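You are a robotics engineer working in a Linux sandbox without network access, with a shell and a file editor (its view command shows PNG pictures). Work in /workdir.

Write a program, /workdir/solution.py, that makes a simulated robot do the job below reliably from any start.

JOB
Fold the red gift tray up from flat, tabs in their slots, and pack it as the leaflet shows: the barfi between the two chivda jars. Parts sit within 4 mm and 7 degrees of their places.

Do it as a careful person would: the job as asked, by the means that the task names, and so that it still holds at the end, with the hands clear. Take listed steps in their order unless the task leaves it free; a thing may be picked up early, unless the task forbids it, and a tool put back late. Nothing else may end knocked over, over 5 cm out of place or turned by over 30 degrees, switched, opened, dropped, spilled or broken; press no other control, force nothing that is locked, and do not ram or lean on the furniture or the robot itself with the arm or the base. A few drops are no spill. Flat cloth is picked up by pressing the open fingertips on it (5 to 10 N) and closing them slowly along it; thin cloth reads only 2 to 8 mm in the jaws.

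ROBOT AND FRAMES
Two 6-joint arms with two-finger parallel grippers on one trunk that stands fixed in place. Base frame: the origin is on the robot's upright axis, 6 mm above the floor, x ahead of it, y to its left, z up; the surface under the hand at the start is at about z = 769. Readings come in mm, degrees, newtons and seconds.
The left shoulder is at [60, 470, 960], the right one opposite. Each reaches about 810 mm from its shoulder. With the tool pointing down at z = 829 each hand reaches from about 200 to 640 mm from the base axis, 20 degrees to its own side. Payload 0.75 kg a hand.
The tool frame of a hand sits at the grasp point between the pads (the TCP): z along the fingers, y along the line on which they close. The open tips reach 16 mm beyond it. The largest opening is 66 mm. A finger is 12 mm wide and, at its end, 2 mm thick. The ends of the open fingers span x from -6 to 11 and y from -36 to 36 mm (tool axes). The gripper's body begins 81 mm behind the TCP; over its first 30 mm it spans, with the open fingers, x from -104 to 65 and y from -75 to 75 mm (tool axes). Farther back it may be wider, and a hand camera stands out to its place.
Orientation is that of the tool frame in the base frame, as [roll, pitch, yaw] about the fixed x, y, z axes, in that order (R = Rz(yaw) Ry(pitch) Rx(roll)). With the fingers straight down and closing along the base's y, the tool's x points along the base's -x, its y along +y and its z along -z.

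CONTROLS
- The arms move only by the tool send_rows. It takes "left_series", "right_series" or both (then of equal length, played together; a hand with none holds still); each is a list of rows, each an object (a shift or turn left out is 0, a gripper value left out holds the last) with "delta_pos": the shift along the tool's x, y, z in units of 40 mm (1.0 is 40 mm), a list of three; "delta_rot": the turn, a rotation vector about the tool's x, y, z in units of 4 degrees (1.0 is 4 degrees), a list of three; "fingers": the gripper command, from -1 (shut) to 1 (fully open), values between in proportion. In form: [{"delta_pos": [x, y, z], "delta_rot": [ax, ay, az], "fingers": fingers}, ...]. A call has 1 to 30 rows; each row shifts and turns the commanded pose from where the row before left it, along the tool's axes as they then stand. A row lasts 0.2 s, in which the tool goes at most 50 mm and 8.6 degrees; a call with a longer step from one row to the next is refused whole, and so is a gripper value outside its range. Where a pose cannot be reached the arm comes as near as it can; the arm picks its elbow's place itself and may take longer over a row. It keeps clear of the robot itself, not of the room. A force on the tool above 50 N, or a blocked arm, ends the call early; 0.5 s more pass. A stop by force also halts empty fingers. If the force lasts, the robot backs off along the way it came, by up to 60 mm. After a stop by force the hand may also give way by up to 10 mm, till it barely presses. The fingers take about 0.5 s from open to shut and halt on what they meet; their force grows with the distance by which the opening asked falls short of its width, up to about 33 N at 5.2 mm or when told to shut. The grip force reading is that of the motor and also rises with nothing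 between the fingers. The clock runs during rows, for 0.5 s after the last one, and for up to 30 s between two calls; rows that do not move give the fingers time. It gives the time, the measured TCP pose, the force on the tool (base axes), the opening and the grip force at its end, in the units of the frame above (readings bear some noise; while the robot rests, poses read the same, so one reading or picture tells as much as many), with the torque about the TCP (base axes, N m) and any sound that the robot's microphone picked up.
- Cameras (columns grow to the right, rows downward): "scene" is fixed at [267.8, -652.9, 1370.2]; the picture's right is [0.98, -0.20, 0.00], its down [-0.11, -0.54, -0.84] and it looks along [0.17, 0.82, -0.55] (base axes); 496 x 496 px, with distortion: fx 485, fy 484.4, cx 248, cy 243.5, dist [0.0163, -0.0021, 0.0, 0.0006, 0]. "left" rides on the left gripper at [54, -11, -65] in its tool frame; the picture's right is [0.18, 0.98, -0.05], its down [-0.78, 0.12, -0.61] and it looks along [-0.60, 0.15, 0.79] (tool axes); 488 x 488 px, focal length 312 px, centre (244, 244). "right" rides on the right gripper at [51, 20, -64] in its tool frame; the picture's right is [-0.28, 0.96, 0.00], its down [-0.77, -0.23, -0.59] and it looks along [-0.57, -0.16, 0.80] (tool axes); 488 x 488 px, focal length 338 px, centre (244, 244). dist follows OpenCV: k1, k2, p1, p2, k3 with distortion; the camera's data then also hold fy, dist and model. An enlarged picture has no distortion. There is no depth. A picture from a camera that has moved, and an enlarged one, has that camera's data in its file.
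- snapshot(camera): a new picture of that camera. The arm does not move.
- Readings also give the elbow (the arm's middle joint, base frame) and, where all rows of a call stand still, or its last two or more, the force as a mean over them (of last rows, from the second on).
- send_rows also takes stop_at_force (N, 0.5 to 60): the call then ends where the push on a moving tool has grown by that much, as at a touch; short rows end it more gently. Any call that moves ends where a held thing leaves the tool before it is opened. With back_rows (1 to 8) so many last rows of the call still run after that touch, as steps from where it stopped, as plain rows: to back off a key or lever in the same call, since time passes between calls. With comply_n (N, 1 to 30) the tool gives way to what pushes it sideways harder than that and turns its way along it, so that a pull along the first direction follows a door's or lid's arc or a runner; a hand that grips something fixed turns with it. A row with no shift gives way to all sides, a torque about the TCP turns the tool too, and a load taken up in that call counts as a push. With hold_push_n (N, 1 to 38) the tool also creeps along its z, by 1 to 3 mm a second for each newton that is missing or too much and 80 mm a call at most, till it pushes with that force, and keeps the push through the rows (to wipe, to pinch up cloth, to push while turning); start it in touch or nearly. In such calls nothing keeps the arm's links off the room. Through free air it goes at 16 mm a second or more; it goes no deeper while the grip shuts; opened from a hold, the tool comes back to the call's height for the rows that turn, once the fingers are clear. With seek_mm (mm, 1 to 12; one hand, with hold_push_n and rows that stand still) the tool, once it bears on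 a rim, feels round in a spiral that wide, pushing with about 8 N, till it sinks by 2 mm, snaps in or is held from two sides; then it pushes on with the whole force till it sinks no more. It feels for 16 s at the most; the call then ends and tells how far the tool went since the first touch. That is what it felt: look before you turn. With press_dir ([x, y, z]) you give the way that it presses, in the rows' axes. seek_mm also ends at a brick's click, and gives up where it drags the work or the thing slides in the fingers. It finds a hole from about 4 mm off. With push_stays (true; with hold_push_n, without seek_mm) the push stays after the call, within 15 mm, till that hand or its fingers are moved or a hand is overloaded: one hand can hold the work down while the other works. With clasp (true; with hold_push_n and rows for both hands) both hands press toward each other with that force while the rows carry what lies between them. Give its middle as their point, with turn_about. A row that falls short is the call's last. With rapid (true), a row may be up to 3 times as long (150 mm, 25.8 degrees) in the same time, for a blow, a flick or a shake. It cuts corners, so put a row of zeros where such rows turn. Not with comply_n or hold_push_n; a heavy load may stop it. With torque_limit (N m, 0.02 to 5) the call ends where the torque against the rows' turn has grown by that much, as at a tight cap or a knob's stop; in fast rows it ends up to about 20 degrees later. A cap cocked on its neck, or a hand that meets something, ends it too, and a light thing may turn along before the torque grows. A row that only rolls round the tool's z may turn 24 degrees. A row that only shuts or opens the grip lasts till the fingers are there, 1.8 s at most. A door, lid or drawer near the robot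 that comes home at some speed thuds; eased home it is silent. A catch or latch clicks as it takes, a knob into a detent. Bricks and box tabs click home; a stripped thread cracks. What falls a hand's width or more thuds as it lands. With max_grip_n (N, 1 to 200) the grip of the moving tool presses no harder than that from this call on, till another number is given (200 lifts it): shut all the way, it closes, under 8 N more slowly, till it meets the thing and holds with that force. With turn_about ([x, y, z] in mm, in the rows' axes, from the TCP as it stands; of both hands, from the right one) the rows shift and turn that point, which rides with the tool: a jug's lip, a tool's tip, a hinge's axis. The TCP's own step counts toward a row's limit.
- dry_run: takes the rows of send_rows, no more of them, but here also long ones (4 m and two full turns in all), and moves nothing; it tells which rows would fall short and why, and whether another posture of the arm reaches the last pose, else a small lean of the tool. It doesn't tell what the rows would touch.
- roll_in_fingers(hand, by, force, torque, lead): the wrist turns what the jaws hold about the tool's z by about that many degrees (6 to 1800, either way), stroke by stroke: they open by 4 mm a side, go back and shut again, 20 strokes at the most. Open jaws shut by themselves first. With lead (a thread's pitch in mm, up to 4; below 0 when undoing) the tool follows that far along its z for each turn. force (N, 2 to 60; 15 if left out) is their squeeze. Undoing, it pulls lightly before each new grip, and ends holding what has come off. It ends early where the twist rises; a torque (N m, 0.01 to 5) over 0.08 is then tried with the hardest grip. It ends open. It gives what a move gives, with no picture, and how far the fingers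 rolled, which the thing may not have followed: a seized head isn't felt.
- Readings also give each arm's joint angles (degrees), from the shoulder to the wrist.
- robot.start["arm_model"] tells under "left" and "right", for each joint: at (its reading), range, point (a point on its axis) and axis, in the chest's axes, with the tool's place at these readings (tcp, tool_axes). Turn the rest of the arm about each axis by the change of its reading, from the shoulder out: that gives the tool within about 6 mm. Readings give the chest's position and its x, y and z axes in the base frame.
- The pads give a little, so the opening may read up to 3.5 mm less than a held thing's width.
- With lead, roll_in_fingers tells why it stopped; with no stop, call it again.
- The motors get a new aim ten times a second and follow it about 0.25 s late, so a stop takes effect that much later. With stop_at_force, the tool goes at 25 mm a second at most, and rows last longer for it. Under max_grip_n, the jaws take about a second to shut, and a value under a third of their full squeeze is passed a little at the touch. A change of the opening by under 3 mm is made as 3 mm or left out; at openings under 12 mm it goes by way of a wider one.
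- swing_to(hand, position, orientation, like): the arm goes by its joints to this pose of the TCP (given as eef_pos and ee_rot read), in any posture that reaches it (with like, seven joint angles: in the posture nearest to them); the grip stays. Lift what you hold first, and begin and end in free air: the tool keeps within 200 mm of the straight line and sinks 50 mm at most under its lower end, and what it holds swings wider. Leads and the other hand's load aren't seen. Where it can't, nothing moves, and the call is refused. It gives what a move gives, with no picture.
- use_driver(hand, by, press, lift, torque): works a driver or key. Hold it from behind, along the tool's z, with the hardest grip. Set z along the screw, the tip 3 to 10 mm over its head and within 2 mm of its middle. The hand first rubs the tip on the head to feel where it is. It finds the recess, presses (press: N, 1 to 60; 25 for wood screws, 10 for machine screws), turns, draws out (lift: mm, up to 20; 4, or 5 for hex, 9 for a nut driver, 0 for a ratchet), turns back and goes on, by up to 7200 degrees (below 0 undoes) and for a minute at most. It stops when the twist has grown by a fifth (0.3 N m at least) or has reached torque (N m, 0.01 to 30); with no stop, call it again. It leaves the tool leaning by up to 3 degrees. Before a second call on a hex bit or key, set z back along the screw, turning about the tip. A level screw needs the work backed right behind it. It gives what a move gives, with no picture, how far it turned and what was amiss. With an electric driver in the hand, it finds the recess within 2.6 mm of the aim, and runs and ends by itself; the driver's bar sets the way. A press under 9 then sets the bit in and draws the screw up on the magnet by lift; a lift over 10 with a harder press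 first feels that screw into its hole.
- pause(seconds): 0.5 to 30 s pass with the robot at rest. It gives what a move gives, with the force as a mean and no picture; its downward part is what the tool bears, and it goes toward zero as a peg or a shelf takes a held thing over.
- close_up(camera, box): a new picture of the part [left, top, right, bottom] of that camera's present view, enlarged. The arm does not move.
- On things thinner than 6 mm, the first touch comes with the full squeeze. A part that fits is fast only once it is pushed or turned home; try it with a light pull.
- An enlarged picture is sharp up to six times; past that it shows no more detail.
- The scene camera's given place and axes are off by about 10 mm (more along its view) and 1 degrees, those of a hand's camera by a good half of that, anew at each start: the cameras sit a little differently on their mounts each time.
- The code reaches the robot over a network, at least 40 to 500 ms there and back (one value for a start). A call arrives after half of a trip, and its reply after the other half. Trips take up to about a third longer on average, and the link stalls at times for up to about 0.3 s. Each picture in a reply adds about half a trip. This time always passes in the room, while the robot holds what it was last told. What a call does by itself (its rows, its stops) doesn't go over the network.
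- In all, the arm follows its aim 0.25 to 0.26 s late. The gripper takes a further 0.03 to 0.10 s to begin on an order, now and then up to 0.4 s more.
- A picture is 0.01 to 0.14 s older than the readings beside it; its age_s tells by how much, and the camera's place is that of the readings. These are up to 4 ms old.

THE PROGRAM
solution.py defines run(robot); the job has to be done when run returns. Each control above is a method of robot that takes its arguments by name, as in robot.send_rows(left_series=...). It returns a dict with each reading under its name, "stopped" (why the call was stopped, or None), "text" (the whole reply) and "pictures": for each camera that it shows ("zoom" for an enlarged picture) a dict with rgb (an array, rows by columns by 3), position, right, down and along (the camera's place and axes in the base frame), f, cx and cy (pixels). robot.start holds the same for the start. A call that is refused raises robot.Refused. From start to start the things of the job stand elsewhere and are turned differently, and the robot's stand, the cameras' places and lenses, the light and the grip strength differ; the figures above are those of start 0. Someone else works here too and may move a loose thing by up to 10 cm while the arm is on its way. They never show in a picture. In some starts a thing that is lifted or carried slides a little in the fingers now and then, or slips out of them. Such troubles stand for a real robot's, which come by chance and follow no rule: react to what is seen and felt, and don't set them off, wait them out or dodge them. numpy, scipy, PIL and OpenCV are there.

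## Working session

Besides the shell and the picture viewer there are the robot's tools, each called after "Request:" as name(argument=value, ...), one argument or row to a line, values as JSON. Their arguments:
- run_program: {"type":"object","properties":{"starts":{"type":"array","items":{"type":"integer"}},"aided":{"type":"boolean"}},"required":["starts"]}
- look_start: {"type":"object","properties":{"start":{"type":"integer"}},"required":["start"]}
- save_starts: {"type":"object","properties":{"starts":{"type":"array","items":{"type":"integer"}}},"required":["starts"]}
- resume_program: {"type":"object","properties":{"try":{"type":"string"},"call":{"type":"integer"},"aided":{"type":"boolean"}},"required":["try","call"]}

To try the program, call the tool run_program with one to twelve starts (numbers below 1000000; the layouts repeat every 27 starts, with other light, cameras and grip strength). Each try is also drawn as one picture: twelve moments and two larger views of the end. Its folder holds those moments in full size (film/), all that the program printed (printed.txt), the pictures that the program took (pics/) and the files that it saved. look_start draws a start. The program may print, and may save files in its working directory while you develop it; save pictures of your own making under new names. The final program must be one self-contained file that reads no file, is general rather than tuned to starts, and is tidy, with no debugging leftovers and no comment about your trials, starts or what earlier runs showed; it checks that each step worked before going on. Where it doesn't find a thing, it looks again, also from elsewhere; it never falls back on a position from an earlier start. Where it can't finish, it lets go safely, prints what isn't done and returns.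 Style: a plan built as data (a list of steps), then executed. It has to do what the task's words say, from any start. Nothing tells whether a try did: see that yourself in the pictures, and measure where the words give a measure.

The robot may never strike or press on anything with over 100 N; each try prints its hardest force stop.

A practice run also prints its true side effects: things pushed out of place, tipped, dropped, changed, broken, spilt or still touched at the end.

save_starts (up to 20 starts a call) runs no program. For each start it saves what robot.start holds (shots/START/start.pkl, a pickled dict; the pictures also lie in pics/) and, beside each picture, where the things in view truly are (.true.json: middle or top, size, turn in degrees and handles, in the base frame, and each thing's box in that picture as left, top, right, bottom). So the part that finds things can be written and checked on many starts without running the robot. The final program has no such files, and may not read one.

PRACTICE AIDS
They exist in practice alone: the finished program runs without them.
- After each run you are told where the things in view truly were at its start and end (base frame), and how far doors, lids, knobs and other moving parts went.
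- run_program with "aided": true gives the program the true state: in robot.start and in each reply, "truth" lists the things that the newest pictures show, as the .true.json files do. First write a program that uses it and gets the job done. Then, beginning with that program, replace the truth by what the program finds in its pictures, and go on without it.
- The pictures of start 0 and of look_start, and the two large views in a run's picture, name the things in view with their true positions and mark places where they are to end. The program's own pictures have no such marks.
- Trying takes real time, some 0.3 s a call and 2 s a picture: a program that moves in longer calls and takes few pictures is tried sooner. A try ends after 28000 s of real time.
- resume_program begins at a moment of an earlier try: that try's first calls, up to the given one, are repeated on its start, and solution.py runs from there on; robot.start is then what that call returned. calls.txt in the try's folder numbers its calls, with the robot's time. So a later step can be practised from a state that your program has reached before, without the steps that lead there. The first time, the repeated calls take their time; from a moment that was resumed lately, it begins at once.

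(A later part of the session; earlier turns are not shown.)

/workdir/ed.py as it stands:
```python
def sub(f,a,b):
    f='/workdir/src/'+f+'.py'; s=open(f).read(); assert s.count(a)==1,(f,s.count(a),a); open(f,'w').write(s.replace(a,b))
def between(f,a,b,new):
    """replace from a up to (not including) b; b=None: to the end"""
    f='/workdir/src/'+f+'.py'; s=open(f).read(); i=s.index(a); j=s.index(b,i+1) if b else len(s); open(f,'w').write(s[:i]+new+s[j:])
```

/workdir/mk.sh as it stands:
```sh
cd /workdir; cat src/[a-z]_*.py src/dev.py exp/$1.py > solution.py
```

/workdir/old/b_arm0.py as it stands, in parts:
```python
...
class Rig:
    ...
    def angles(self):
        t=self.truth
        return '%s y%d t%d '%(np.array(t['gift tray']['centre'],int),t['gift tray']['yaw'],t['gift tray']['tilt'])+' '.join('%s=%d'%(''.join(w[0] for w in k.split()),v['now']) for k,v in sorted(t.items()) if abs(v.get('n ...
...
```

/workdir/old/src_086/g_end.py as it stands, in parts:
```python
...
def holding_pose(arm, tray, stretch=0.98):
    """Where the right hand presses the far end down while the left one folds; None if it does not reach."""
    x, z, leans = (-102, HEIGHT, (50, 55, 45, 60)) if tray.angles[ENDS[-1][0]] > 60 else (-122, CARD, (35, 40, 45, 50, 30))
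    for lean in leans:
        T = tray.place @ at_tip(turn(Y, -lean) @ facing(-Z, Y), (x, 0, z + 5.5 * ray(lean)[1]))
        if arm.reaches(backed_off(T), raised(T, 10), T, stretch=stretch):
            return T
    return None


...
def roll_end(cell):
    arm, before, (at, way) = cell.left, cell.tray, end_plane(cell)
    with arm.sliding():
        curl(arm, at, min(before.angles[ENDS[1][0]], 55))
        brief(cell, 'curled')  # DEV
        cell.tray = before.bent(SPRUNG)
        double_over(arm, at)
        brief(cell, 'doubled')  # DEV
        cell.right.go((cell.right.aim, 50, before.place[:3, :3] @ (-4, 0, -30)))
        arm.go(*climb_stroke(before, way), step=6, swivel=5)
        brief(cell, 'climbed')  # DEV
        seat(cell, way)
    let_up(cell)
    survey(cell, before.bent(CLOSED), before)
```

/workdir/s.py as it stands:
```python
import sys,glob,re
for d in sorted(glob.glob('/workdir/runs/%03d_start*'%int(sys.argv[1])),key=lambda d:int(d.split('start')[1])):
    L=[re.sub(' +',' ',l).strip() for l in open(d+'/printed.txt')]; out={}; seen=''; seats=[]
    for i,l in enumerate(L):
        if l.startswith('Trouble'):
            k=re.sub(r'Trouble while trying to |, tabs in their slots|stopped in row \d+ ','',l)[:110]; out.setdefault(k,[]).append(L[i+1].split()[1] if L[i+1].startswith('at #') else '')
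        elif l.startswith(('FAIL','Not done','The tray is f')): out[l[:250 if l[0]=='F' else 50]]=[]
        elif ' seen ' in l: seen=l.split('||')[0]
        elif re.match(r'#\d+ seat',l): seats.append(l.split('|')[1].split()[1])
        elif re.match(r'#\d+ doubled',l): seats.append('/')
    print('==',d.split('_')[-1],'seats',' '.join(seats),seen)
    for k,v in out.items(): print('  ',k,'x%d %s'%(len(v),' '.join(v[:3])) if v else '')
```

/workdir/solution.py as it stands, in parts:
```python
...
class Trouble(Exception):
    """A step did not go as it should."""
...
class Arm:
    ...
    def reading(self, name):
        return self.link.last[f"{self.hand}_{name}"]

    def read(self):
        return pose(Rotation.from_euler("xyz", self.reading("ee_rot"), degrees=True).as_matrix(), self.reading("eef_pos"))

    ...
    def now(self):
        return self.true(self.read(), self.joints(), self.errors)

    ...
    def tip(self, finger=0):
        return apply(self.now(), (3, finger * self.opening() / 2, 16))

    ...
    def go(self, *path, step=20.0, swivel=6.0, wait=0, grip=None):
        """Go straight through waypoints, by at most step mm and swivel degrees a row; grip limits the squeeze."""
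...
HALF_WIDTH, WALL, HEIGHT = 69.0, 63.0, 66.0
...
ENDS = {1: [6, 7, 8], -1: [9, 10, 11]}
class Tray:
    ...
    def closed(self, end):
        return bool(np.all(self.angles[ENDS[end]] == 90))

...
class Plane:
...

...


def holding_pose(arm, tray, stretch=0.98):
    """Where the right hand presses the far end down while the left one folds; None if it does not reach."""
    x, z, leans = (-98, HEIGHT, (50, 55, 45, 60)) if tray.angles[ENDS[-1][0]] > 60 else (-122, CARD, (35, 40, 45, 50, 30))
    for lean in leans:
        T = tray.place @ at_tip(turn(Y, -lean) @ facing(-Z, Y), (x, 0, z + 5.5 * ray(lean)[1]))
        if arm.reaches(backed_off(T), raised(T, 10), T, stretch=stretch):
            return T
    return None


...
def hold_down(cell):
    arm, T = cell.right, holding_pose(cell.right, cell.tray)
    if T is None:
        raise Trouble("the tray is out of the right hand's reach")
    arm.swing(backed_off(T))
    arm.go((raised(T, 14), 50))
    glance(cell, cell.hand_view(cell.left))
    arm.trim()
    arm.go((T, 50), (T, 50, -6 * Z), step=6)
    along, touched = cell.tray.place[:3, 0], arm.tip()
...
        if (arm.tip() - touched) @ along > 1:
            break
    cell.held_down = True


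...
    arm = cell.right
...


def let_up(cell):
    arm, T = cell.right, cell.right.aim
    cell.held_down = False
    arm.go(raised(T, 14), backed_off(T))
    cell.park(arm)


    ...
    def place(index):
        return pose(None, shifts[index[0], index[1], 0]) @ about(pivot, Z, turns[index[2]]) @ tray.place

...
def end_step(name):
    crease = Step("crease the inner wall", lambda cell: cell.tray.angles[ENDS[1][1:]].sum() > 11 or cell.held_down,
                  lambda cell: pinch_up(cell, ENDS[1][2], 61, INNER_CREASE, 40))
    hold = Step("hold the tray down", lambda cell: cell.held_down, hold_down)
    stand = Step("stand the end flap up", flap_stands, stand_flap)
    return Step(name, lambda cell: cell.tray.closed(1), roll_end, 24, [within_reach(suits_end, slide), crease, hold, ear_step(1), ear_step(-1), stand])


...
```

```bash
cd /workdir && python3 - <<'E'
from ed import *
sub('g_end',"(-102, HEIGHT, (50, 55, 45, 60))","(-98, HEIGHT, (50, 55, 45, 60))")
between('g_end','    along, touched = cell.tray.place','def let_up','''    along, touched = cell.tray.place[:3, 0], arm.tip()
    arm.go((T, 50, 3 * along - 30 * Z), wait=1)
    down = (30 + np.clip(27 - arm.reading("force")[2], 0, 8)) * Z
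    # On a closed end it also pushes along the tray, until that begins to slide; else lifting the flap would tip the tray up.
    for push in range(6, 20, 4) if cell.tray.closed(-1) and not flap_stands(cell) else [3]:
        arm.go((T, 50, push * along - down), wait=1)
        if (arm.tip() - touched) @ along > 1:
            break
    cell.held_down = True


def hold_back(cell):
    """Let the hand that holds the tray down also draw it back a little."""
    arm = cell.right
    arm.go((arm.aim, 50, arm.push * Z - 4 * cell.tray.place[:3, 0]))
    if (arm.aim - arm.now())[2, 3] > 20:
        raise Trouble("the hand that holds the tray down has slid off")


''')
sub('g_end',"cell.right.go((cell.right.aim, 50, before.place[:3, :3] @ (-4, 0, -30)))","hold_back(cell)")
sub('g_end','def holding_pose','''def flap_stands(cell):
    return cell.tray.angles[ENDS[1][0]] > 27


def holding_pose''')
sub('k_plan',"lambda cell: cell.tray.angles[ENDS[1][0]] > 27, stand_flap","flap_stands, stand_flap")
E
cat > fin.sh <<'E'
cd /workdir; cat src/[a-z]_*.py | grep -v '# DEV' | python3 -c "
import sys,re; print(re.sub(r'\n{4,}','\n\n\n',sys.stdin.read()),end='')" > solution.py; python3 -m pyflakes solution.py 2>/dev/null; python3 -c "import solution"; wc -l solution.py
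E
sh fin.sh; sh mk.sh e8; python3 -c "import solution"
```

```text
1914 solution.py
```

Request:
run_program(
  starts=[28,31,32,34,35,36],
  aided=true,
)

```text
start 28: the program ran to its end; ended at 917 s after 553 calls; force stops 0; side effects: none; picture: runs/090_start28/film.png
truly, at the start (base frame, mm): gift tray middle [449.0, 283.0, 783.0], turned -101.0 degrees; barfi pack middle [541.0, -59.0, 808.0], turned 122.0 degrees; chivda jar middle [371.0, -60.0, 817.0], turned 83.0 degrees; chivda jar middle [447.0, -70.0, 817.0], turned 178.0 degrees; snack board middle [446.0, -80.0, 787.0], turned -87.0 degrees; gift tray right inner wall middle [411.0, 77.0, 783.0], turned to 0.0 degrees (shut 90.0, open 0.0); gift tray right wall top middle [417.0, 111.0, 783.0], turned to 0.0 degrees (shut 90.0, open 0.0); gift tray right front ear middle [327.0, 167.0, 783.0], turned to 0.0 degrees (shut 90.0, open 0.0); gift tray right outer wall middle [424.0, 145.0, 783.0], turned to 0.0 degrees (shut 90.0, open 0.0); gift tray front wall middle [351.0, 301.0, 783.0], turned to 0.0 degrees (shut 90.0, open 0.0); gift tray right back ear middle [522.0, 131.0, 783.0], turned to 0.0 degrees (shut 90.0, open 0.0); gift tray left front ear middle [377.0, 435.0, 783.0], turned to 0.0 degrees (shut 90.0, open 0.0); gift tray back wall middle [548.0, 264.0, 783.0], turned to 0.0 degrees (shut 90.0, open 0.0); gift tray left outer wall middle [475.0, 420.0, 783.0], turned to 0.0 degrees (shut 90.0, open 0.0)
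truly, at the end (base frame, mm): gift tray middle [444.0, 182.0, 783.0], turned 114.0 degrees; barfi pack middle [446.0, 183.0, 800.0], turned 24.0 degrees; chivda jar middle [418.0, 239.0, 810.0], turned 79.0 degrees; chivda jar middle [469.0, 126.0, 810.0], turned 175.0 degrees; gift tray back wall middle [381.0, 154.0, 815.0], turned to 89.7 degrees (shut 90.0, open 0.0); gift tray right wall top middle [401.0, 278.0, 846.0], turned to 93.5 degrees (shut 90.0, open 0.0); gift tray right outer wall middle [400.0, 281.0, 815.0], turned to 89.6 degrees (shut 90.0, open 0.0); gift tray right inner wall middle [402.0, 274.0, 814.0], turned to 85.9 degrees (shut 90.0, open 0.0); gift tray left back ear middle [453.0, 70.0, 813.0], turned to 89.6 degrees (shut 90.0, open 0.0); gift tray left wall top middle [487.0, 86.0, 846.0], turned to 93.8 degrees (shut 90.0, open 0.0); gift tray left inner wall middle [486.0, 89.0, 814.0], turned to 85.6 degrees (shut 90.0, open 0.0); gift tray left outer wall middle [489.0, 83.0, 815.0], turned to 89.6 degrees (shut 90.0, open 0.0); snack board middle [446.0, -80.0, 787.0], turned -87.0 degrees; gift tray front wall middle [507.0, 210.0, 815.0], turned to 89.2 degrees (shut 90.0, open 0.0)
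truly, parts that move: gift tray right inner wall turns from 90 (shut) to 0 (open) degrees: 0 at the start, -0.1 to 134.3 on the way, 85.9 at the end; gift tray right wall top turns from 90 (shut) to 0 (open) degrees: 0 at the start, -0.4 to 95.1 on the way, 93.5 at the end; gift tray right front ear turns from 90 (shut) to 0 (open) degrees: 0 at the start, -16 to 126.7 on the way, 89.6 at the end; gift tray right outer wall turns from 90 (shut) to 0 (open) degrees: 0 at the start, -0.6 to 90.5 on the way, 89.6 at the end; gift tray front wall turns from 90 (shut) to 0 (open) degrees: 0 at the start, 0 to 142.5 on the way, 89.2 at the end; gift tray right back ear turns from 90 (shut) to 0 (open) degrees: 0 at the start, -19.8 to 133.2 on the way, 89.6 at the end; gift tray left front ear turns from 90 (shut) to 0 (open) degrees: 0 at the start, -16 to 127 on the way, 89.6 at the end; gift tray back wall turns from 90 (shut) to 0 (open) degrees: 0 at the start, 0 to 145.6 on the way, 89.7 at the end

start 31: the program ran to its end; ended at 953 s after 543 calls; force stops 0; side effects: none; picture: runs/090_start31/film.png
truly, at the start (base frame, mm): gift tray middle [508.0, 225.0, 785.0], turned -105.0 degrees; barfi pack middle [573.0, -138.0, 810.0], turned -155.0 degrees; chivda jar middle [395.0, -116.0, 820.0], turned -92.0 degrees; chivda jar middle [475.0, -145.0, 820.0], turned 41.0 degrees; gift tray right front ear middle [377.0, 119.0, 785.0], turned to 0.0 degrees (shut 90.0, open 0.0); gift tray front wall middle [411.0, 251.0, 785.0], turned to 0.0 degrees (shut 90.0, open 0.0); gift tray right outer wall middle [471.0, 90.0, 785.0], turned to 0.0 degrees (shut 90.0, open 0.0); gift tray right wall top middle [462.0, 56.0, 785.0],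 turned to 0.0 degrees (shut 90.0, open 0.0); snack board middle [481.0, -121.0, 789.0], turned -94.0 degrees; gift tray right inner wall middle [453.0, 23.0, 785.0], turned to 0.0 degrees (shut 90.0, open 0.0); gift tray left front ear middle [448.0, 382.0, 785.0], turned to 0.0 degrees (shut 90.0, open 0.0); gift tray right back ear middle [568.0, 67.0, 785.0], turned to 0.0 degrees (shut 90.0, open 0.0); gift tray back wall middle [605.0, 198.0, 785.0], turned to 0.0 degrees (shut 90.0, open 0.0); gift tray left outer wall middle [545.0, 360.0, 785.0], turned to 0.0 degrees (shut 90.0, open 0.0); gift tray left wall top middle [554.0, 393.0, 785.0], turned to 0.0 degrees (shut 90.0, open 0.0); tumbler middle [623.0, -327.0, 829.0], turned 8.0 degrees
truly, at the end (base frame, mm): gift tray middle [443.0, 209.0, 785.0], turned 125.0 degrees; barfi pack middle [445.0, 209.0, 802.0], turned -145.0 degrees; chivda jar middle [408.0, 259.0, 812.0], turned -92.0 degrees; chivda jar middle [479.0, 158.0, 812.0], turned 43.0 degrees; gift tray back wall middle [386.0, 170.0, 816.0], turned to 89.8 degrees (shut 90.0, open 0.0); gift tray right wall top middle [384.0, 296.0, 848.0], turned to 93.6 degrees (shut 90.0, open 0.0); gift tray right outer wall middle [382.0, 298.0, 817.0], turned to 89.6 degrees (shut 90.0, open 0.0); gift tray right inner wall middle [386.0, 293.0, 816.0], turned to 85.8 degrees (shut 90.0, open 0.0); tumbler middle [623.0, -327.0, 829.0], turned 8.0 degrees; snack board middle [481.0, -121.0, 789.0], turned -94.0 degrees; gift tray left back ear middle [472.0, 101.0, 815.0], turned to 89.6 degrees (shut 90.0, open 0.0); gift tray left wall top middle [503.0, 122.0, 848.0], turned to 94.3 degrees (shut 90.0, open 0.0); gift tray left inner wall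 middle [501.0, 125.0, 816.0], turned to 85.1 degrees (shut 90.0, open 0.0); gift tray front wall middle [501.0, 248.0, 816.0], turned to 89.3 degrees (shut 90.0, open 0.0); gift tray left outer wall middle [505.0, 120.0, 817.0], turned to 89.6 degrees (shut 90.0, open 0.0)
truly, parts that move: gift tray right front ear turns from 90 (shut) to 0 (open) degrees: 0 at the start, -24.6 to 140.8 on the way, 89.6 at the end; gift tray front wall turns from 90 (shut) to 0 (open) degrees: 0 at the start, 0 to 146 on the way, 89.3 at the end; gift tray right outer wall turns from 90 (shut) to 0 (open) degrees: 0 at the start, -0.2 to 90.5 on the way, 89.6 at the end; gift tray right wall top turns from 90 (shut) to 0 (open) degrees: 0 at the start, -0.3 to 95.1 on the way, 93.6 at the end; gift tray right inner wall turns from 90 (shut) to 0 (open) degrees: 0 at the start, 0 to 137 on the way, 85.8 at the end; gift tray left front ear turns from 90 (shut) to 0 (open) degrees: 0 at the start, -24.6 to 140.2 on the way, 89.6 at the end; gift tray right back ear turns from 90 (shut) to 0 (open) degrees: 0 at the start, -11.6 to 125.4 on the way, 89.6 at the end; gift tray back wall turns from 90 (shut) to 0 (open) degrees: 0 at the start, 0 to 142.1 on the way, 89.8 at the end

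start 32: the program ran to its end; ended at 1086 s after 545 calls; force stops 1, the hardest at 50 N; side effects: none; picture: runs/090_start32/film.png
truly, at the start (base frame, mm): gift tray middle [470.0, 201.0, 740.0], turned -126.0 degrees; barfi pack middle [539.0, -169.0, 765.0], turned -174.0 degrees; chivda jar middle [369.0, -225.0, 775.0], turned -156.0 degrees; chivda jar middle [463.0, -217.0, 775.0], turned -34.0 degrees; snack board middle [468.0, -204.0, 744.0], turned -86.0 degrees; gift tray right front ear middle [310.0, 149.0, 740.0], turned to 0.0 degrees (shut 90.0, open 0.0); gift tray right outer wall middle [388.0, 88.0, 740.0], turned to 0.0 degrees (shut 90.0, open 0.0); gift tray right wall top middle [368.0, 59.0, 740.0], turned to 0.0 degrees (shut 90.0, open 0.0); gift tray right inner wall middle [348.0, 31.0, 740.0], turned to 0.0 degrees (shut 90.0, open 0.0); gift tray front wall middle [388.0, 260.0, 740.0], turned to 0.0 degrees (shut 90.0, open 0.0); gift tray right back ear middle [471.0, 33.0, 740.0], turned to 0.0 degrees (shut 90.0, open 0.0); gift tray back wall middle [552.0, 143.0, 740.0], turned to 0.0 degrees (shut 90.0, open 0.0); kitchen roll middle [672.0, -399.0, 854.0], turned -83.0 degrees; gift tray left front ear middle [469.0, 370.0, 740.0], turned to 0.0 degrees (shut 90.0, open 0.0); gift tray left outer wall middle [552.0, 315.0, 740.0], turned to 0.0 degrees (shut 90.0, open 0.0); gift tray left back ear middle [630.0, 254.0, 740.0], turned to 0.0 degrees (shut 90.0, open 0.0)
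truly, at the end (base frame, mm): gift tray middle [381.0, 193.0, 740.0], turned 106.0 degrees; barfi pack middle [382.0, 192.0, 758.0], turned -164.0 degrees; chivda jar middle [397.0, 133.0, 767.0], turned -154.0 degrees; chivda jar middle [365.0, 251.0, 767.0], turned -32.0 degrees; gift tray back wall middle [314.0, 174.0, 772.0], turned to 89.8 degrees (shut 90.0, open 0.0); gift tray right wall top middle [352.0, 294.0, 803.0], turned to 93.5 degrees (shut 90.0, open 0.0); gift tray right inner wall middle [353.0, 290.0, 772.0], turned to 85.8 degrees (shut 90.0, open 0.0); gift tray right outer wall middle [351.0, 297.0, 772.0], turned to 89.6 degrees (shut 90.0, open 0.0); gift tray left wall top middle [409.0, 91.0, 803.0], turned to 94.1 degrees (shut 90.0, open 0.0); snack board middle [468.0, -205.0, 744.0], turned -86.0 degrees; gift tray left inner wall middle [408.0, 95.0, 772.0], turned to 85.2 degrees (shut 90.0, open 0.0); gift tray left outer wall middle [410.0, 88.0, 772.0], turned to 89.6 degrees (shut 90.0, open 0.0); gift tray front wall middle [448.0, 212.0, 772.0], turned to 89.3 degrees (shut 90.0, open 0.0); gift tray left front ear middle [446.0, 102.0, 771.0], turned to 89.6 degrees (shut 90.0, open 0.0); kitchen roll middle [672.0, -399.0, 854.0], turned -83.0 degrees
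truly, parts that move: gift tray right front ear turns from 90 (shut) to 0 (open) degrees: 0 at the start, -25 to 133.1 on the way, 89.6 at the end; gift tray right outer wall turns from 90 (shut) to 0 (open) degrees: 0 at the start, -0.4 to 90.5 on the way, 89.6 at the end; gift tray right wall top turns from 90 (shut) to 0 (open) degrees: 0 at the start, -0.3 to 95 on the way, 93.5 at the end; gift tray right inner wall turns from 90 (shut) to 0 (open) degrees: 0 at the start, 0 to 132.2 on the way, 85.8 at the end; gift tray front wall turns from 90 (shut) to 0 (open) degrees: 0 at the start, 0 to 145.7 on the way, 89.3 at the end; gift tray right back ear turns from 90 (shut) to 0 (open) degrees: 0 at the start, -15.8 to 139.9 on the way, 89.6 at the end; gift tray back wall turns from 90 (shut) to 0 (open) degrees: 0 at the start, 0 to 144.2 on the way, 89.8 at the end; gift tray left front ear turns from 90 (shut) to 0 (open) degrees: 0 at the start, -25 to 140 on the way, 89.6 at the end

start 34: the program ran to its end; ended at 924 s after 542 calls; force stops 0; side effects: none; picture: runs/090_start34/film.png
truly, at the start (base frame, mm): gift tray middle [423.0, 322.0, 777.0], turned -89.0 degrees; barfi pack middle [606.0, -58.0, 802.0], turned 19.0 degrees; chivda jar middle [440.0, 0.0, 811.0], turned 123.0 degrees; chivda jar middle [505.0, -27.0, 811.0], turned 100.0 degrees; gift tray right front ear middle [327.0, 184.0, 777.0], turned to 0.0 degrees (shut 90.0, open 0.0); gift tray front wall middle [322.0, 320.0, 777.0], turned to 0.0 degrees (shut 90.0, open 0.0); gift tray right outer wall middle [426.0, 182.0, 777.0], turned to 0.0 degrees (shut 90.0, open 0.0); gift tray right wall top middle [427.0, 147.0, 777.0], turned to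 0.0 degrees (shut 90.0, open 0.0); gift tray right inner wall middle [428.0, 113.0, 777.0], turned to 0.0 degrees (shut 90.0, open 0.0); gift tray right back ear middle [525.0, 188.0, 777.0], turned to 0.0 degrees (shut 90.0, open 0.0); gift tray back wall middle [524.0, 324.0, 777.0], turned to 0.0 degrees (shut 90.0, open 0.0); gift tray left front ear middle [321.0, 456.0, 777.0], turned to 0.0 degrees (shut 90.0, open 0.0); snack board middle [518.0, -19.0, 781.0], turned -98.0 degrees; gift tray left outer wall middle [420.0, 462.0, 777.0], turned to 0.0 degrees (shut 90.0, open 0.0); gift tray left wall top middle [419.0, 497.0, 777.0], turned to 0.0 degrees (shut 90.0, open 0.0); gift tray left back ear middle [519.0, 460.0, 777.0], turned to 0.0 degrees (shut 90.0, open 0.0)
truly, at the end (base frame, mm): gift tray middle [351.0, 316.0, 777.0], turned 71.0 degrees; barfi pack middle [351.0, 316.0, 795.0], turned 161.0 degrees; chivda jar middle [370.0, 375.0, 804.0], turned 75.0 degrees; chivda jar middle [330.0, 258.0, 804.0], turned 100.0 degrees; gift tray left wall top middle [316.0, 217.0, 840.0], turned to 94.7 degrees (shut 90.0, open 0.0); gift tray left outer wall middle [315.0, 214.0, 809.0], turned to 89.6 degrees (shut 90.0, open 0.0); gift tray left inner wall middle [317.0, 220.0, 809.0], turned to 84.6 degrees (shut 90.0, open 0.0); gift tray back wall middle [285.0, 339.0, 809.0], turned to 89.5 degrees (shut 90.0, open 0.0); gift tray front wall middle [416.0, 293.0, 809.0], turned to 89.2 degrees (shut 90.0, open 0.0); gift tray right wall top middle [385.0, 416.0, 840.0], turned to 93.7 degrees (shut 90.0, open 0.0); gift tray right inner wall middle [384.0, 412.0, 809.0], turned to 85.6 degrees (shut 90.0, open 0.0); gift tray right outer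 wall middle [386.0, 419.0, 809.0], turned to 89.6 degrees (shut 90.0, open 0.0); gift tray right front ear middle [421.0, 403.0, 808.0], turned to 89.6 degrees (shut 90.0, open 0.0)
truly, parts that move: gift tray right front ear turns from 90 (shut) to 0 (open) degrees: 0 at the start, -18 to 134.4 on the way, 89.6 at the end; gift tray front wall turns from 90 (shut) to 0 (open) degrees: 0 at the start, 0 to 143.1 on the way, 89.2 at the end; gift tray right outer wall turns from 90 (shut) to 0 (open) degrees: 0 at the start, -0.1 to 90.5 on the way, 89.6 at the end; gift tray right wall top turns from 90 (shut) to 0 (open) degrees: 0 at the start, -0.5 to 95.1 on the way, 93.7 at the end; gift tray right inner wall turns from 90 (shut) to 0 (open) degrees: 0 at the start, 0 to 140.9 on the way, 85.6 at the end; gift tray right back ear turns from 90 (shut) to 0 (open) degrees: 0 at the start, -18 to 132.8 on the way, 89.6 at the end; gift tray back wall turns from 90 (shut) to 0 (open) degrees: 0 at the start, 0 to 143.3 on the way, 89.5 at the end; gift tray left front ear turns from 90 (shut) to 0 (open) degrees: 0 at the start, -18 to 133 on the way, 89.6 at the end

start 35: the program ran to its end; ended at 901 s after 513 calls; force stops 0; side effects: none; picture: runs/090_start35/film.png
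truly, at the start (base frame, mm): gift tray middle [477.0, 176.0, 801.0], turned -90.0 degrees; barfi pack middle [691.0, -263.0, 826.0], turned 165.0 degrees; chivda jar middle [491.0, -208.0, 835.0], turned -50.0 degrees; chivda jar middle [605.0, -262.0, 835.0], turned -161.0 degrees; gift tray right front ear middle [377.0, 40.0, 801.0], turned to 0.0 degrees (shut 90.0, open 0.0); gift tray front wall middle [376.0, 176.0, 801.0], turned to 0.0 degrees (shut 90.0, open 0.0); gift tray right outer wall middle [476.0, 36.0, 801.0], turned to 0.0 degrees (shut 90.0, open 0.0); gift tray right wall top middle [476.0, 1.0, 801.0], turned to 0.0 degrees (shut 90.0, open 0.0); gift tray right inner wall middle [476.0, -33.0, 801.0], turned to 0.0 degrees (shut 90.0, open 0.0); gift tray left front ear middle [378.0, 312.0, 801.0], turned to 0.0 degrees (shut 90.0, open 0.0); snack board middle [593.0, -242.0, 805.0], turned -100.0 degrees; gift tray right back ear middle [575.0, 39.0, 801.0], turned to 0.0 degrees (shut 90.0, open 0.0); gift tray left outer wall middle [478.0, 316.0, 801.0], turned to 0.0 degrees (shut 90.0, open 0.0); gift tray back wall middle [577.0, 175.0, 801.0], turned to 0.0 degrees (shut 90.0, open 0.0); gift tray left wall top middle [478.0, 351.0, 801.0], turned to 0.0 degrees (shut 90.0, open 0.0); gift tray left inner wall middle [478.0, 385.0, 801.0], turned to 0.0 degrees (shut 90.0, open 0.0)
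truly, at the end (base frame, mm): gift tray middle [397.0, 227.0, 801.0], turned 88.0 degrees; barfi pack middle [398.0, 226.0, 818.0], turned 178.0 degrees; chivda jar middle [400.0, 288.0, 828.0], turned -54.0 degrees; chivda jar middle [394.0, 166.0, 828.0], turned -165.0 degrees; snack board middle [593.0, -242.0, 805.0], turned -100.0 degrees; gift tray right wall top middle [402.0, 332.0, 864.0], turned to 93.5 degrees (shut 90.0, open 0.0); gift tray right outer wall middle [402.0, 335.0, 833.0], turned to 89.6 degrees (shut 90.0, open 0.0)
truly, parts that move: gift tray right front ear turns from 90 (shut) to 0 (open) degrees: 0 at the start, -18.9 to 134.6 on the way, 89.6 at the end; gift tray front wall turns from 90 (shut) to 0 (open) degrees: 0 at the start, 0 to 143.8 on the way, 89.2 at the end; gift tray right outer wall turns from 90 (shut) to 0 (open) degrees: 0 at the start, -0.2 to 90.5 on the way, 89.6 at the end; gift tray right wall top turns from 90 (shut) to 0 (open) degrees: 0 at the start, -0.4 to 95.1 on the way, 93.5 at the end; gift tray right inner wall turns from 90 (shut) to 0 (open) degrees: 0 at the start, 0 to 140 on the way, 85.8 at the end; gift tray left front ear turns from 90 (shut) to 0 (open) degrees: 0 at the start, -18.9 to 139.3 on the way, 89.6 at the end; gift tray right back ear turns from 90 (shut) to 0 (open) degrees: 0 at the start, -15.9 to 132.3 on the way, 89.6 at the end; gift tray left outer wall turns from 90 (shut) to 0 (open) degrees: 0 at the start, -0.1 to 95.3 on the way, 89.6 at the end

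start 36: the program ran to its end; ended at 301 s after 199 calls; force stops 0; side effects: none; picture: runs/090_start36/film.png
truly, at the start (base frame, mm): gift tray middle [536.0, 257.0, 791.0], turned -90.0 degrees; barfi pack middle [571.0, -112.0, 816.0], turned 95.0 degrees; chivda jar middle [398.0, -152.0, 826.0], turned 54.0 degrees; chivda jar middle [492.0, -140.0, 826.0], turned -45.0 degrees; snack board middle [476.0, -141.0, 795.0], turned -74.0 degrees; gift tray right front ear middle [436.0, 122.0, 791.0], turned to 0.0 degrees (shut 90.0, open 0.0); gift tray front wall middle [435.0, 258.0, 791.0], turned to 0.0 degrees (shut 90.0, open 0.0); gift tray right outer wall middle [535.0, 117.0, 791.0], turned to 0.0 degrees (shut 90.0, open 0.0); gift tray right wall top middle [535.0, 83.0, 791.0], turned to 0.0 degrees (shut 90.0, open 0.0); gift tray right inner wall middle [535.0, 48.0, 791.0], turned to 0.0 degrees (shut 90.0, open 0.0); gift tray left front ear middle [437.0, 394.0, 791.0], turned to 0.0 degrees (shut 90.0, open 0.0); gift tray right back ear middle [635.0, 121.0, 791.0], turned to 0.0 degrees (shut 90.0, open 0.0); gift tray back wall middle [636.0, 257.0, 791.0], turned to 0.0 degrees (shut 90.0, open 0.0); gift tray left outer wall middle [536.0, 397.0, 791.0], turned to 0.0 degrees (shut 90.0, open 0.0); kitchen roll middle [710.0, -314.0, 905.0], turned -81.0 degrees; gift tray left wall top middle [536.0, 432.0, 791.0], turned to 0.0 degrees (shut 90.0, open 0.0)
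truly, at the end (base frame, mm): barfi pack middle [571.0, -112.0, 816.0], turned 95.0 degrees; chivda jar middle [398.0, -152.0, 826.0], turned 54.0 degrees; chivda jar middle [492.0, -140.0, 826.0], turned -45.0 degrees; snack board middle [476.0, -141.0, 795.0], turned -74.0 degrees
truly, parts that move: gift tray right front ear turns from 90 (shut) to 0 (open) degrees: 0 at the start, 0 to 1.7 on the way, 0.7 at the end; gift tray front wall turns from 90 (shut) to 0 (open) degrees: 0 at the start, 0 to 0.2 on the way, 0.1 at the end; gift tray right outer wall turns from 90 (shut) to 0 (open) degrees: 0 at the start, -0.1 to 0.6 on the way, 0 at the end; gift tray right wall top turns from 90 (shut) to 0 (open) degrees: 0 at the start, 0 to 0.3 on the way, 0.2 at the end; gift tray right inner wall turns from 90 (shut) to 0 (open) degrees: 0 at the start, 0 to 0.3 on the way, 0.2 at the end; gift tray left front ear turns from 90 (shut) to 0 (open) degrees: 0 at the start, 0 to 1.1 on the way, 0.8 at the end; gift tray right back ear turns from 90 (shut) to 0 (open) degrees: 0 at the start, -10.5 to 6.4 on the way, -1.3 at the end; gift tray back wall turns from 90 (shut) to 0 (open) degrees: 0 at the start, -0.1 to 140.1 on the way, 74.7 at the end
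```

```bash
cd /workdir; ls runs | tail -1; python3 s.py 90
```

```text
090_start36
== start28 seats / 70 82 95 / 95 95 #552 t914 seen b in 0.1 -2.2 y89.5 (e -0.0 0.0) | j in -60.6 0.5 (e 0.7 0.6) | j in 62.4 0.9 (e -0.3 0.3) 
   put the barfi in the middle: the right hand was stopped: (right hand): the held thing left the tool; the comma x1 #407
   The tray is folded and packed. 
== start31 seats / 94 95 / 95 95 #542 t950 seen b in -1.4 -0.1 y90.5 (e -0.3 1.5) | j in 61.2 2.0 (e 0.2 2.0) | j in -61.5 0.8 (e 0.9 1.1) 
   The tray is folded and packed. 
== start32 seats / 95 95 / 60 86 95 #544 t1083 seen b in -1.7 -0.3 y90.2 (e -0.5 0.4) | j in 59.9 0.7 (e -0.3 1.3) | j in -60.6 0.7 (e 1.5 -0.4) 
   The tray is folded and packed. 
== start34 seats / 91 95 / 92 95 #541 t922 seen b in -0.1 -0.1 y90.0 (e -0.1 -0.1) | j in -61.2 1.0 (e 0.4 -0.0) | j in 61.7 0.1 (e -0.3 -1.1) 
   The tray is folded and packed. 
== start35 seats / 92 95 / 95 95 #512 t898 seen b in -1.0 -0.5 y90.5 (e -0.1 0.5) | j in 60.4 0.5 (e -0.7 1.4) | j in -61.7 0.4 (e -0.7 -0.4) 
   The tray is folded and packed. 
== start36 seats  
   raise one long wall half way: the tray is not as expected. x1 #60
   raise the other long wall: the tray is not in view. x1 #121
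   raise the other long wall: the tray is not as expected. x11 #126 #133 #140
   Not done: raise the other long wall; raise the fir 
```

```bash
cd /workdir && ls && wc -l src/* && cat mk.sh fin.sh p.sh s.py && sh p.sh 90 36 'zzzz' | head -150
```

```text
ed.py
exp
fin.sh
last.sh
lib.py
mk.sh
mont.py
old
p.sh
pics
res.py
runs
s.py
shots
solution.py
src
start0
summ.py
t1.py
t10.py
t11.py
t12.py
t13.py
t14.py
t15.py
t16.py
t17.py
t18.py
t19.py
t2.py
t20.py
t21.py
t22.py
t3.py
t4.py
t5.py
t6.py
t7.py
t8.py
t9.py
v1.py
v2.py
v3.py
v4.py
   157 src/a_geom.py
   263 src/b_arm.py
   145 src/c_see.py
   200 src/d_tray.py
    99 src/dev.py
   199 src/e_cell.py
   122 src/f_fold.py
   249 src/g_end.py
   107 src/h_move.py
   143 src/i_item.py
   223 src/j_pack.py
   123 src/k_plan.py
     1 src/model.py
  2031 total
cd /workdir; cat src/[a-z]_*.py src/dev.py exp/$1.py > solution.py
cd /workdir; cat src/[a-z]_*.py | grep -v '# DEV' | python3 -c "
import sys,re; print(re.sub(r'\n{4,}','\n\n\n',sys.stdin.read()),end='')" > solution.py; python3 -m pyflakes solution.py 2>/dev/null; python3 -c "import solution"; wc -l solution.py
# p.sh RUN START [grep-v pattern]
sed 's/  */ /g' /workdir/runs/$(printf %03d $1)_start$2/printed.txt | grep -v "${3:-zzzz}" | grep -v '^ *$' | cut -c1-175
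import sys,glob,re
for d in sorted(glob.glob('/workdir/runs/%03d_start*'%int(sys.argv[1])),key=lambda d:int(d.split('start')[1])):
    L=[re.sub(' +',' ',l).strip() for l in open(d+'/printed.txt')]; out={}; seen=''; seats=[]
    for i,l in enumerate(L):
        if l.startswith('Trouble'):
            k=re.sub(r'Trouble while trying to |, tabs in their slots|stopped in row \d+ ','',l)[:110]; out.setdefault(k,[]).append(L[i+1].split()[1] if L[i+1].startswith('at #') else '')
        elif l.startswith(('FAIL','Not done','The tray is f')): out[l[:250 if l[0]=='F' else 50]]=[]
        elif ' seen ' in l: seen=l.split('||')[0]
        elif re.match(r'#\d+ seat',l): seats.append(l.split('|')[1].split()[1])
        elif re.match(r'#\d+ doubled',l): seats.append('/')
    print('==',d.split('_')[-1],'seats',' '.join(seats),seen)
    for k,v in out.items(): print('  ',k,'x%d %s'%(len(v),' '.join(v[:3])) if v else '')
> find the flat tray and calibrate on it
left 0.0 0.1 -0.2 2.7 -3.0 3.6 -1.3 3.0 8.4 -0.1 -0.3 -0.3 -0.0 0.0 -0.0 9.6 8
right -0.8 -0.1 -0.1 3.0 0.8 0.3 -0.1 -3.5 0.3 0.6 0.3 0.3 10.7 -9.6 0.2 3.1 3
#36 t43 cal at 544 248 89 | 0 0 0 0 0 0 0 0 0 0 0 0 | ex 0 || err 0.0 0.0 0.0 -0.0 | 0 0 0 0 0 0 0 0 0 0 0 0
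> bring the tray within reach
 glance 0.97 0.00 0.5 0.0
#49 t58 look at 467 224 92 | 0 0 0 0 0 0 0 0 0 0 0 0 | ex 99 1 99 1 99 1 99 1 99 1 99 1 99 1 99 1 99 1 || err -0.6 -0.5 0.0 -0.2 | 0 0 0 0 0 0 0 0 0 0 0 0
> raise one long wall half way
 glance 0.97 0.01 1.1 0.0
#60 t80 look at 467 223 92 | 0 23 0 0 0 0 0 0 0 0 0 0 | ex 58 7 51 9 || err -12.2 -68.6 -4.0 17.8 | 0 0 1 -1 1 0 0 0 0 0 0 0
Trouble while trying to raise one long wall half way: the tray is not as expected.
 at #60 [('pinch_up', 1076), ('survey', 949), ('look', 1979), ('look', 933)]
#65 t86 look at 404 254 74 | 2 1 0 1 1 1 0 0 0 0 0 0 | ex 99 1 || err -0.2 -0.3 0.0 0.3 | 0 0 1 0 1 1 0 0 0 0 0 0
> raise one long wall half way
 glance 0.98 0.01 1.2 0.2
#76 t105 look at 397 254 78 | 2 21 -1 1 0 -1 0 0 0 0 0 -1 | ex 99 1 99 1 || err -0.2 0.4 0.0 0.0 | 0 20 1 0 1 0 0 0 0 0 0 0
> raise one long wall half way
 glance 0.98 0.00 1.2 0.0
#87 t124 look at 392 255 79 | 1 28 -1 1 0 1 -1 0 0 0 0 0 | ex 99 1 99 1 || err -0.3 0.2 0.0 -0.1 | 0 30 1 0 1 0 0 0 0 0 0 0
> raise one long wall half way
 glance 0.98 0.00 1.6 0.1
#98 t145 look at 390 255 79 | 1 46 -1 0 0 0 -1 0 0 0 0 1 | ex 99 1 99 1 || err 0.4 0.6 0.0 0.3 | 0 47 1 0 1 0 0 0 0 0 0 0
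> raise one long wall half way
 glance 0.98 0.00 2.1 0.3
#110 t168 look at 389 255 80 | 2 75 -1 -1 0 -2 0 0 0 0 0 1 | ex 99 1 99 1 || err -0.1 0.0 0.0 -0.5 | 0 75 1 -1 1 -1 0 0 0 0 0 0
> raise the other long wall
 glance 0.98 0.01 0.1 0.1
 HEARD thud
#121 t187 look at 389 255 80 | 25 75 -1 -1 0 -2 0 0 0 0 0 1 | ex || err -133.1 -31.0 790.0 38.6 | 0 75 1 -1 1 -1 0 0 0 0 0 0
Trouble while trying to raise the other long wall: the tray is not in view.
 at #121 [('pinch_up', 1076), ('survey', 949), ('look', 1979), ('look', 927), ('sight_tray', 682), ('take_red', 659)]
#126 t193 look at 862 -146 119 | 25 75 -1 -1 0 -2 0 0 0 0 0 1 | ex 55 37 || err -40.9 -644.6 790.0 77.7 | 0 75 1 -1 1 -1 0 0 0 0 0 0
Trouble while trying to raise the other long wall: the tray is not as expected.
 at #126 [('find_tray', 1896), ('survey', 949), ('look', 1979), ('look', 933)]
 #127 l let_go tips 237.3 141.6 80.8 / 264.7 81.6 80.6 err -1.4 -0.3 0.3 F 16 6 3 w 66.0 0.0
#133 t203 look at 860 -118 126 | 25 75 -1 -1 0 -2 0 0 0 0 0 1 | ex 42 44 || err -24.4 -622.3 790.0 84.3 | 0 75 1 -1 1 -1 0 0 0 0 0 0
Trouble while trying to raise the other long wall: the tray is not as expected.
 at #133 [('find_tray', 1896), ('survey', 949), ('look', 1979), ('look', 933)]
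 #134 l let_go tips 244.9 118.3 103.5 / 266.6 55.9 103.3 err -0.2 -1.2 0.7 F 14 3 1 w 66.0 0.1
#140 t212 look at 947 -70 158 | 25 75 -1 -1 0 -2 0 0 0 0 0 1 | ex 22 90 || err -73.2 643.0 790.0 -63.2 | 75 0 -1 1 -1 1 0 0 0 0 0 0
Trouble while trying to raise the other long wall: the tray is not as expected.
 at #140 [('find_tray', 1896), ('survey', 949), ('look', 1979), ('look', 933)]
 #141 l let_go tips 286.7 2.2 60.8 / 275.6 -62.8 60.7 err -0.3 0.1 1.1 F -5 3 2 w 66.0 0.1
#147 t222 look at 948 -69 158 | 25 75 -1 -1 0 -2 0 0 0 0 0 1 | ex 21 87 || err -74.3 642.5 790.0 -63.2 | 75 0 -1 1 -1 1 0 0 0 0 0 0
Trouble while trying to raise the other long wall: the tray is not as expected.
 at #147 [('find_tray', 1896), ('survey', 949), ('look', 1979), ('look', 933)]
 #148 l let_go tips 286.2 0.4 59.2 / 275.6 -64.7 58.7 err -0.4 0.3 0.0 F 19 -3 2 w 66.0 0.1
#154 t233 look at 947 -69 158 | 25 75 -1 -1 0 -2 0 0 0 0 0 1 | ex 26 81 || err -73.7 642.2 790.0 -63.3 | 75 0 -1 1 -1 1 0 0 0 0 0 0
Trouble while trying to raise the other long wall: the tray is not as expected.
 at #154 [('find_tray', 1896), ('survey', 949), ('look', 1979), ('look', 933)]
 #155 l let_go tips 285.8 2.1 59.6 / 275.3 -63.1 59.4 err -0.9 -0.5 0.3 F 14 -4 3 w 66.0 0.1
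#161 t244 look at 947 -68 158 | 25 75 -1 -1 0 -2 0 0 0 0 0 1 | ex 22 86 || err -73.9 641.9 790.0 -63.1 | 75 0 -1 1 -1 1 0 0 0 0 0 0
Trouble while trying to raise the other long wall: the tray is not as expected.
 at #161 [('find_tray', 1896), ('survey', 949), ('look', 1979), ('look', 933)]
 #162 l let_go tips 287.5 1.2 58.1 / 276.5 -63.8 58.0 err -0.1 -0.3 -0.7 F 1 -1 0 w 66.0 0.0
#168 t254 look at 947 -69 158 | 25 75 -1 -1 0 -2 0 0 0 0 0 1 | ex 21 87 || err -73.5 642.7 790.0 -63.6 | 75 0 -1 1 -1 1 0 0 0 0 0 0
Trouble while trying to raise the other long wall: the tray is not as expected.
 at #168 [('find_tray', 1896), ('survey', 949), ('look', 1979), ('look', 933)]
 #169 l let_go tips 287.3 4.6 59.2 / 276.7 -60.6 59.1 err -0.1 0.8 0.5 F 4 0 2 w 66.0 0.2
#175 t264 look at 947 -68 158 | 25 75 -1 -1 0 -2 0 0 0 0 0 1 | ex 25 85 || err -74.1 642.2 790.0 -63.4 | 75 0 -1 1 -1 1 0 0 0 0 0 0
Trouble while trying to raise the other long wall: the tray is not as expected.
 at #175 [('find_tray', 1896), ('survey', 949), ('look', 1979), ('look', 933)]
 #176 l let_go tips 286.6 2.1 59.5 / 276.4 -63.1 58.9 err -0.1 -0.5 -0.0 F 13 -3 2 w 66.0 0.1
#182 t274 look at 948 -69 158 | 25 75 -1 -1 0 -2 0 0 0 0 0 1 | ex 20 91 || err -74.2 642.4 790.0 -63.3 | 75 0 -1 1 -1 1 0 0 0 0 0 0
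Trouble while trying to raise the other long wall: the tray is not as expected.
 at #182 [('find_tray', 1896), ('survey', 949), ('look', 1979), ('look', 933)]
 #183 l let_go tips 285.9 2.5 60.6 / 275.4 -62.6 60.5 err -0.7 0.4 1.3 F 6 -1 2 w 66.0 0.0
#189 t285 look at 948 -69 158 | 25 75 -1 -1 0 -2 0 0 0 0 0 1 | ex 21 89 || err -74.3 642.7 790.0 -63.6 | 75 0 -1 1 -1 1 0 0 0 0 0 0
Trouble while trying to raise the other long wall: the tray is not as expected.
 at #189 [('find_tray', 1896), ('survey', 949), ('look', 1979), ('look', 933)]
 #190 l let_go tips 286.7 4.5 60.2 / 276.3 -60.7 60.1 err -0.6 0.6 0.9 F 16 -4 2 w 66.0 0.0
#196 t295 look at 948 -68 158 | 25 75 -1 -1 0 -2 0 0 0 0 0 1 | ex 19 91 || err -74.2 642.3 790.0 -63.5 | 75 0 -1 1 -1 1 0 0 0 0 0 0
Trouble while trying to raise the other long wall: the tray is not as expected.
 at #196 [('find_tray', 1896), ('survey', 949), ('look', 1979), ('look', 933)]
 #197 l let_go tips 286.9 3.9 58.0 / 276.1 -61.2 58.3 err -0.5 0.1 -0.4 F 17 -5 4 w 66.0 0.1
Not done: raise the other long wall; raise the first long wall fully; close one end, tabs in their slots; turn to the other end; close the other end, tabs in their slots; brin
```

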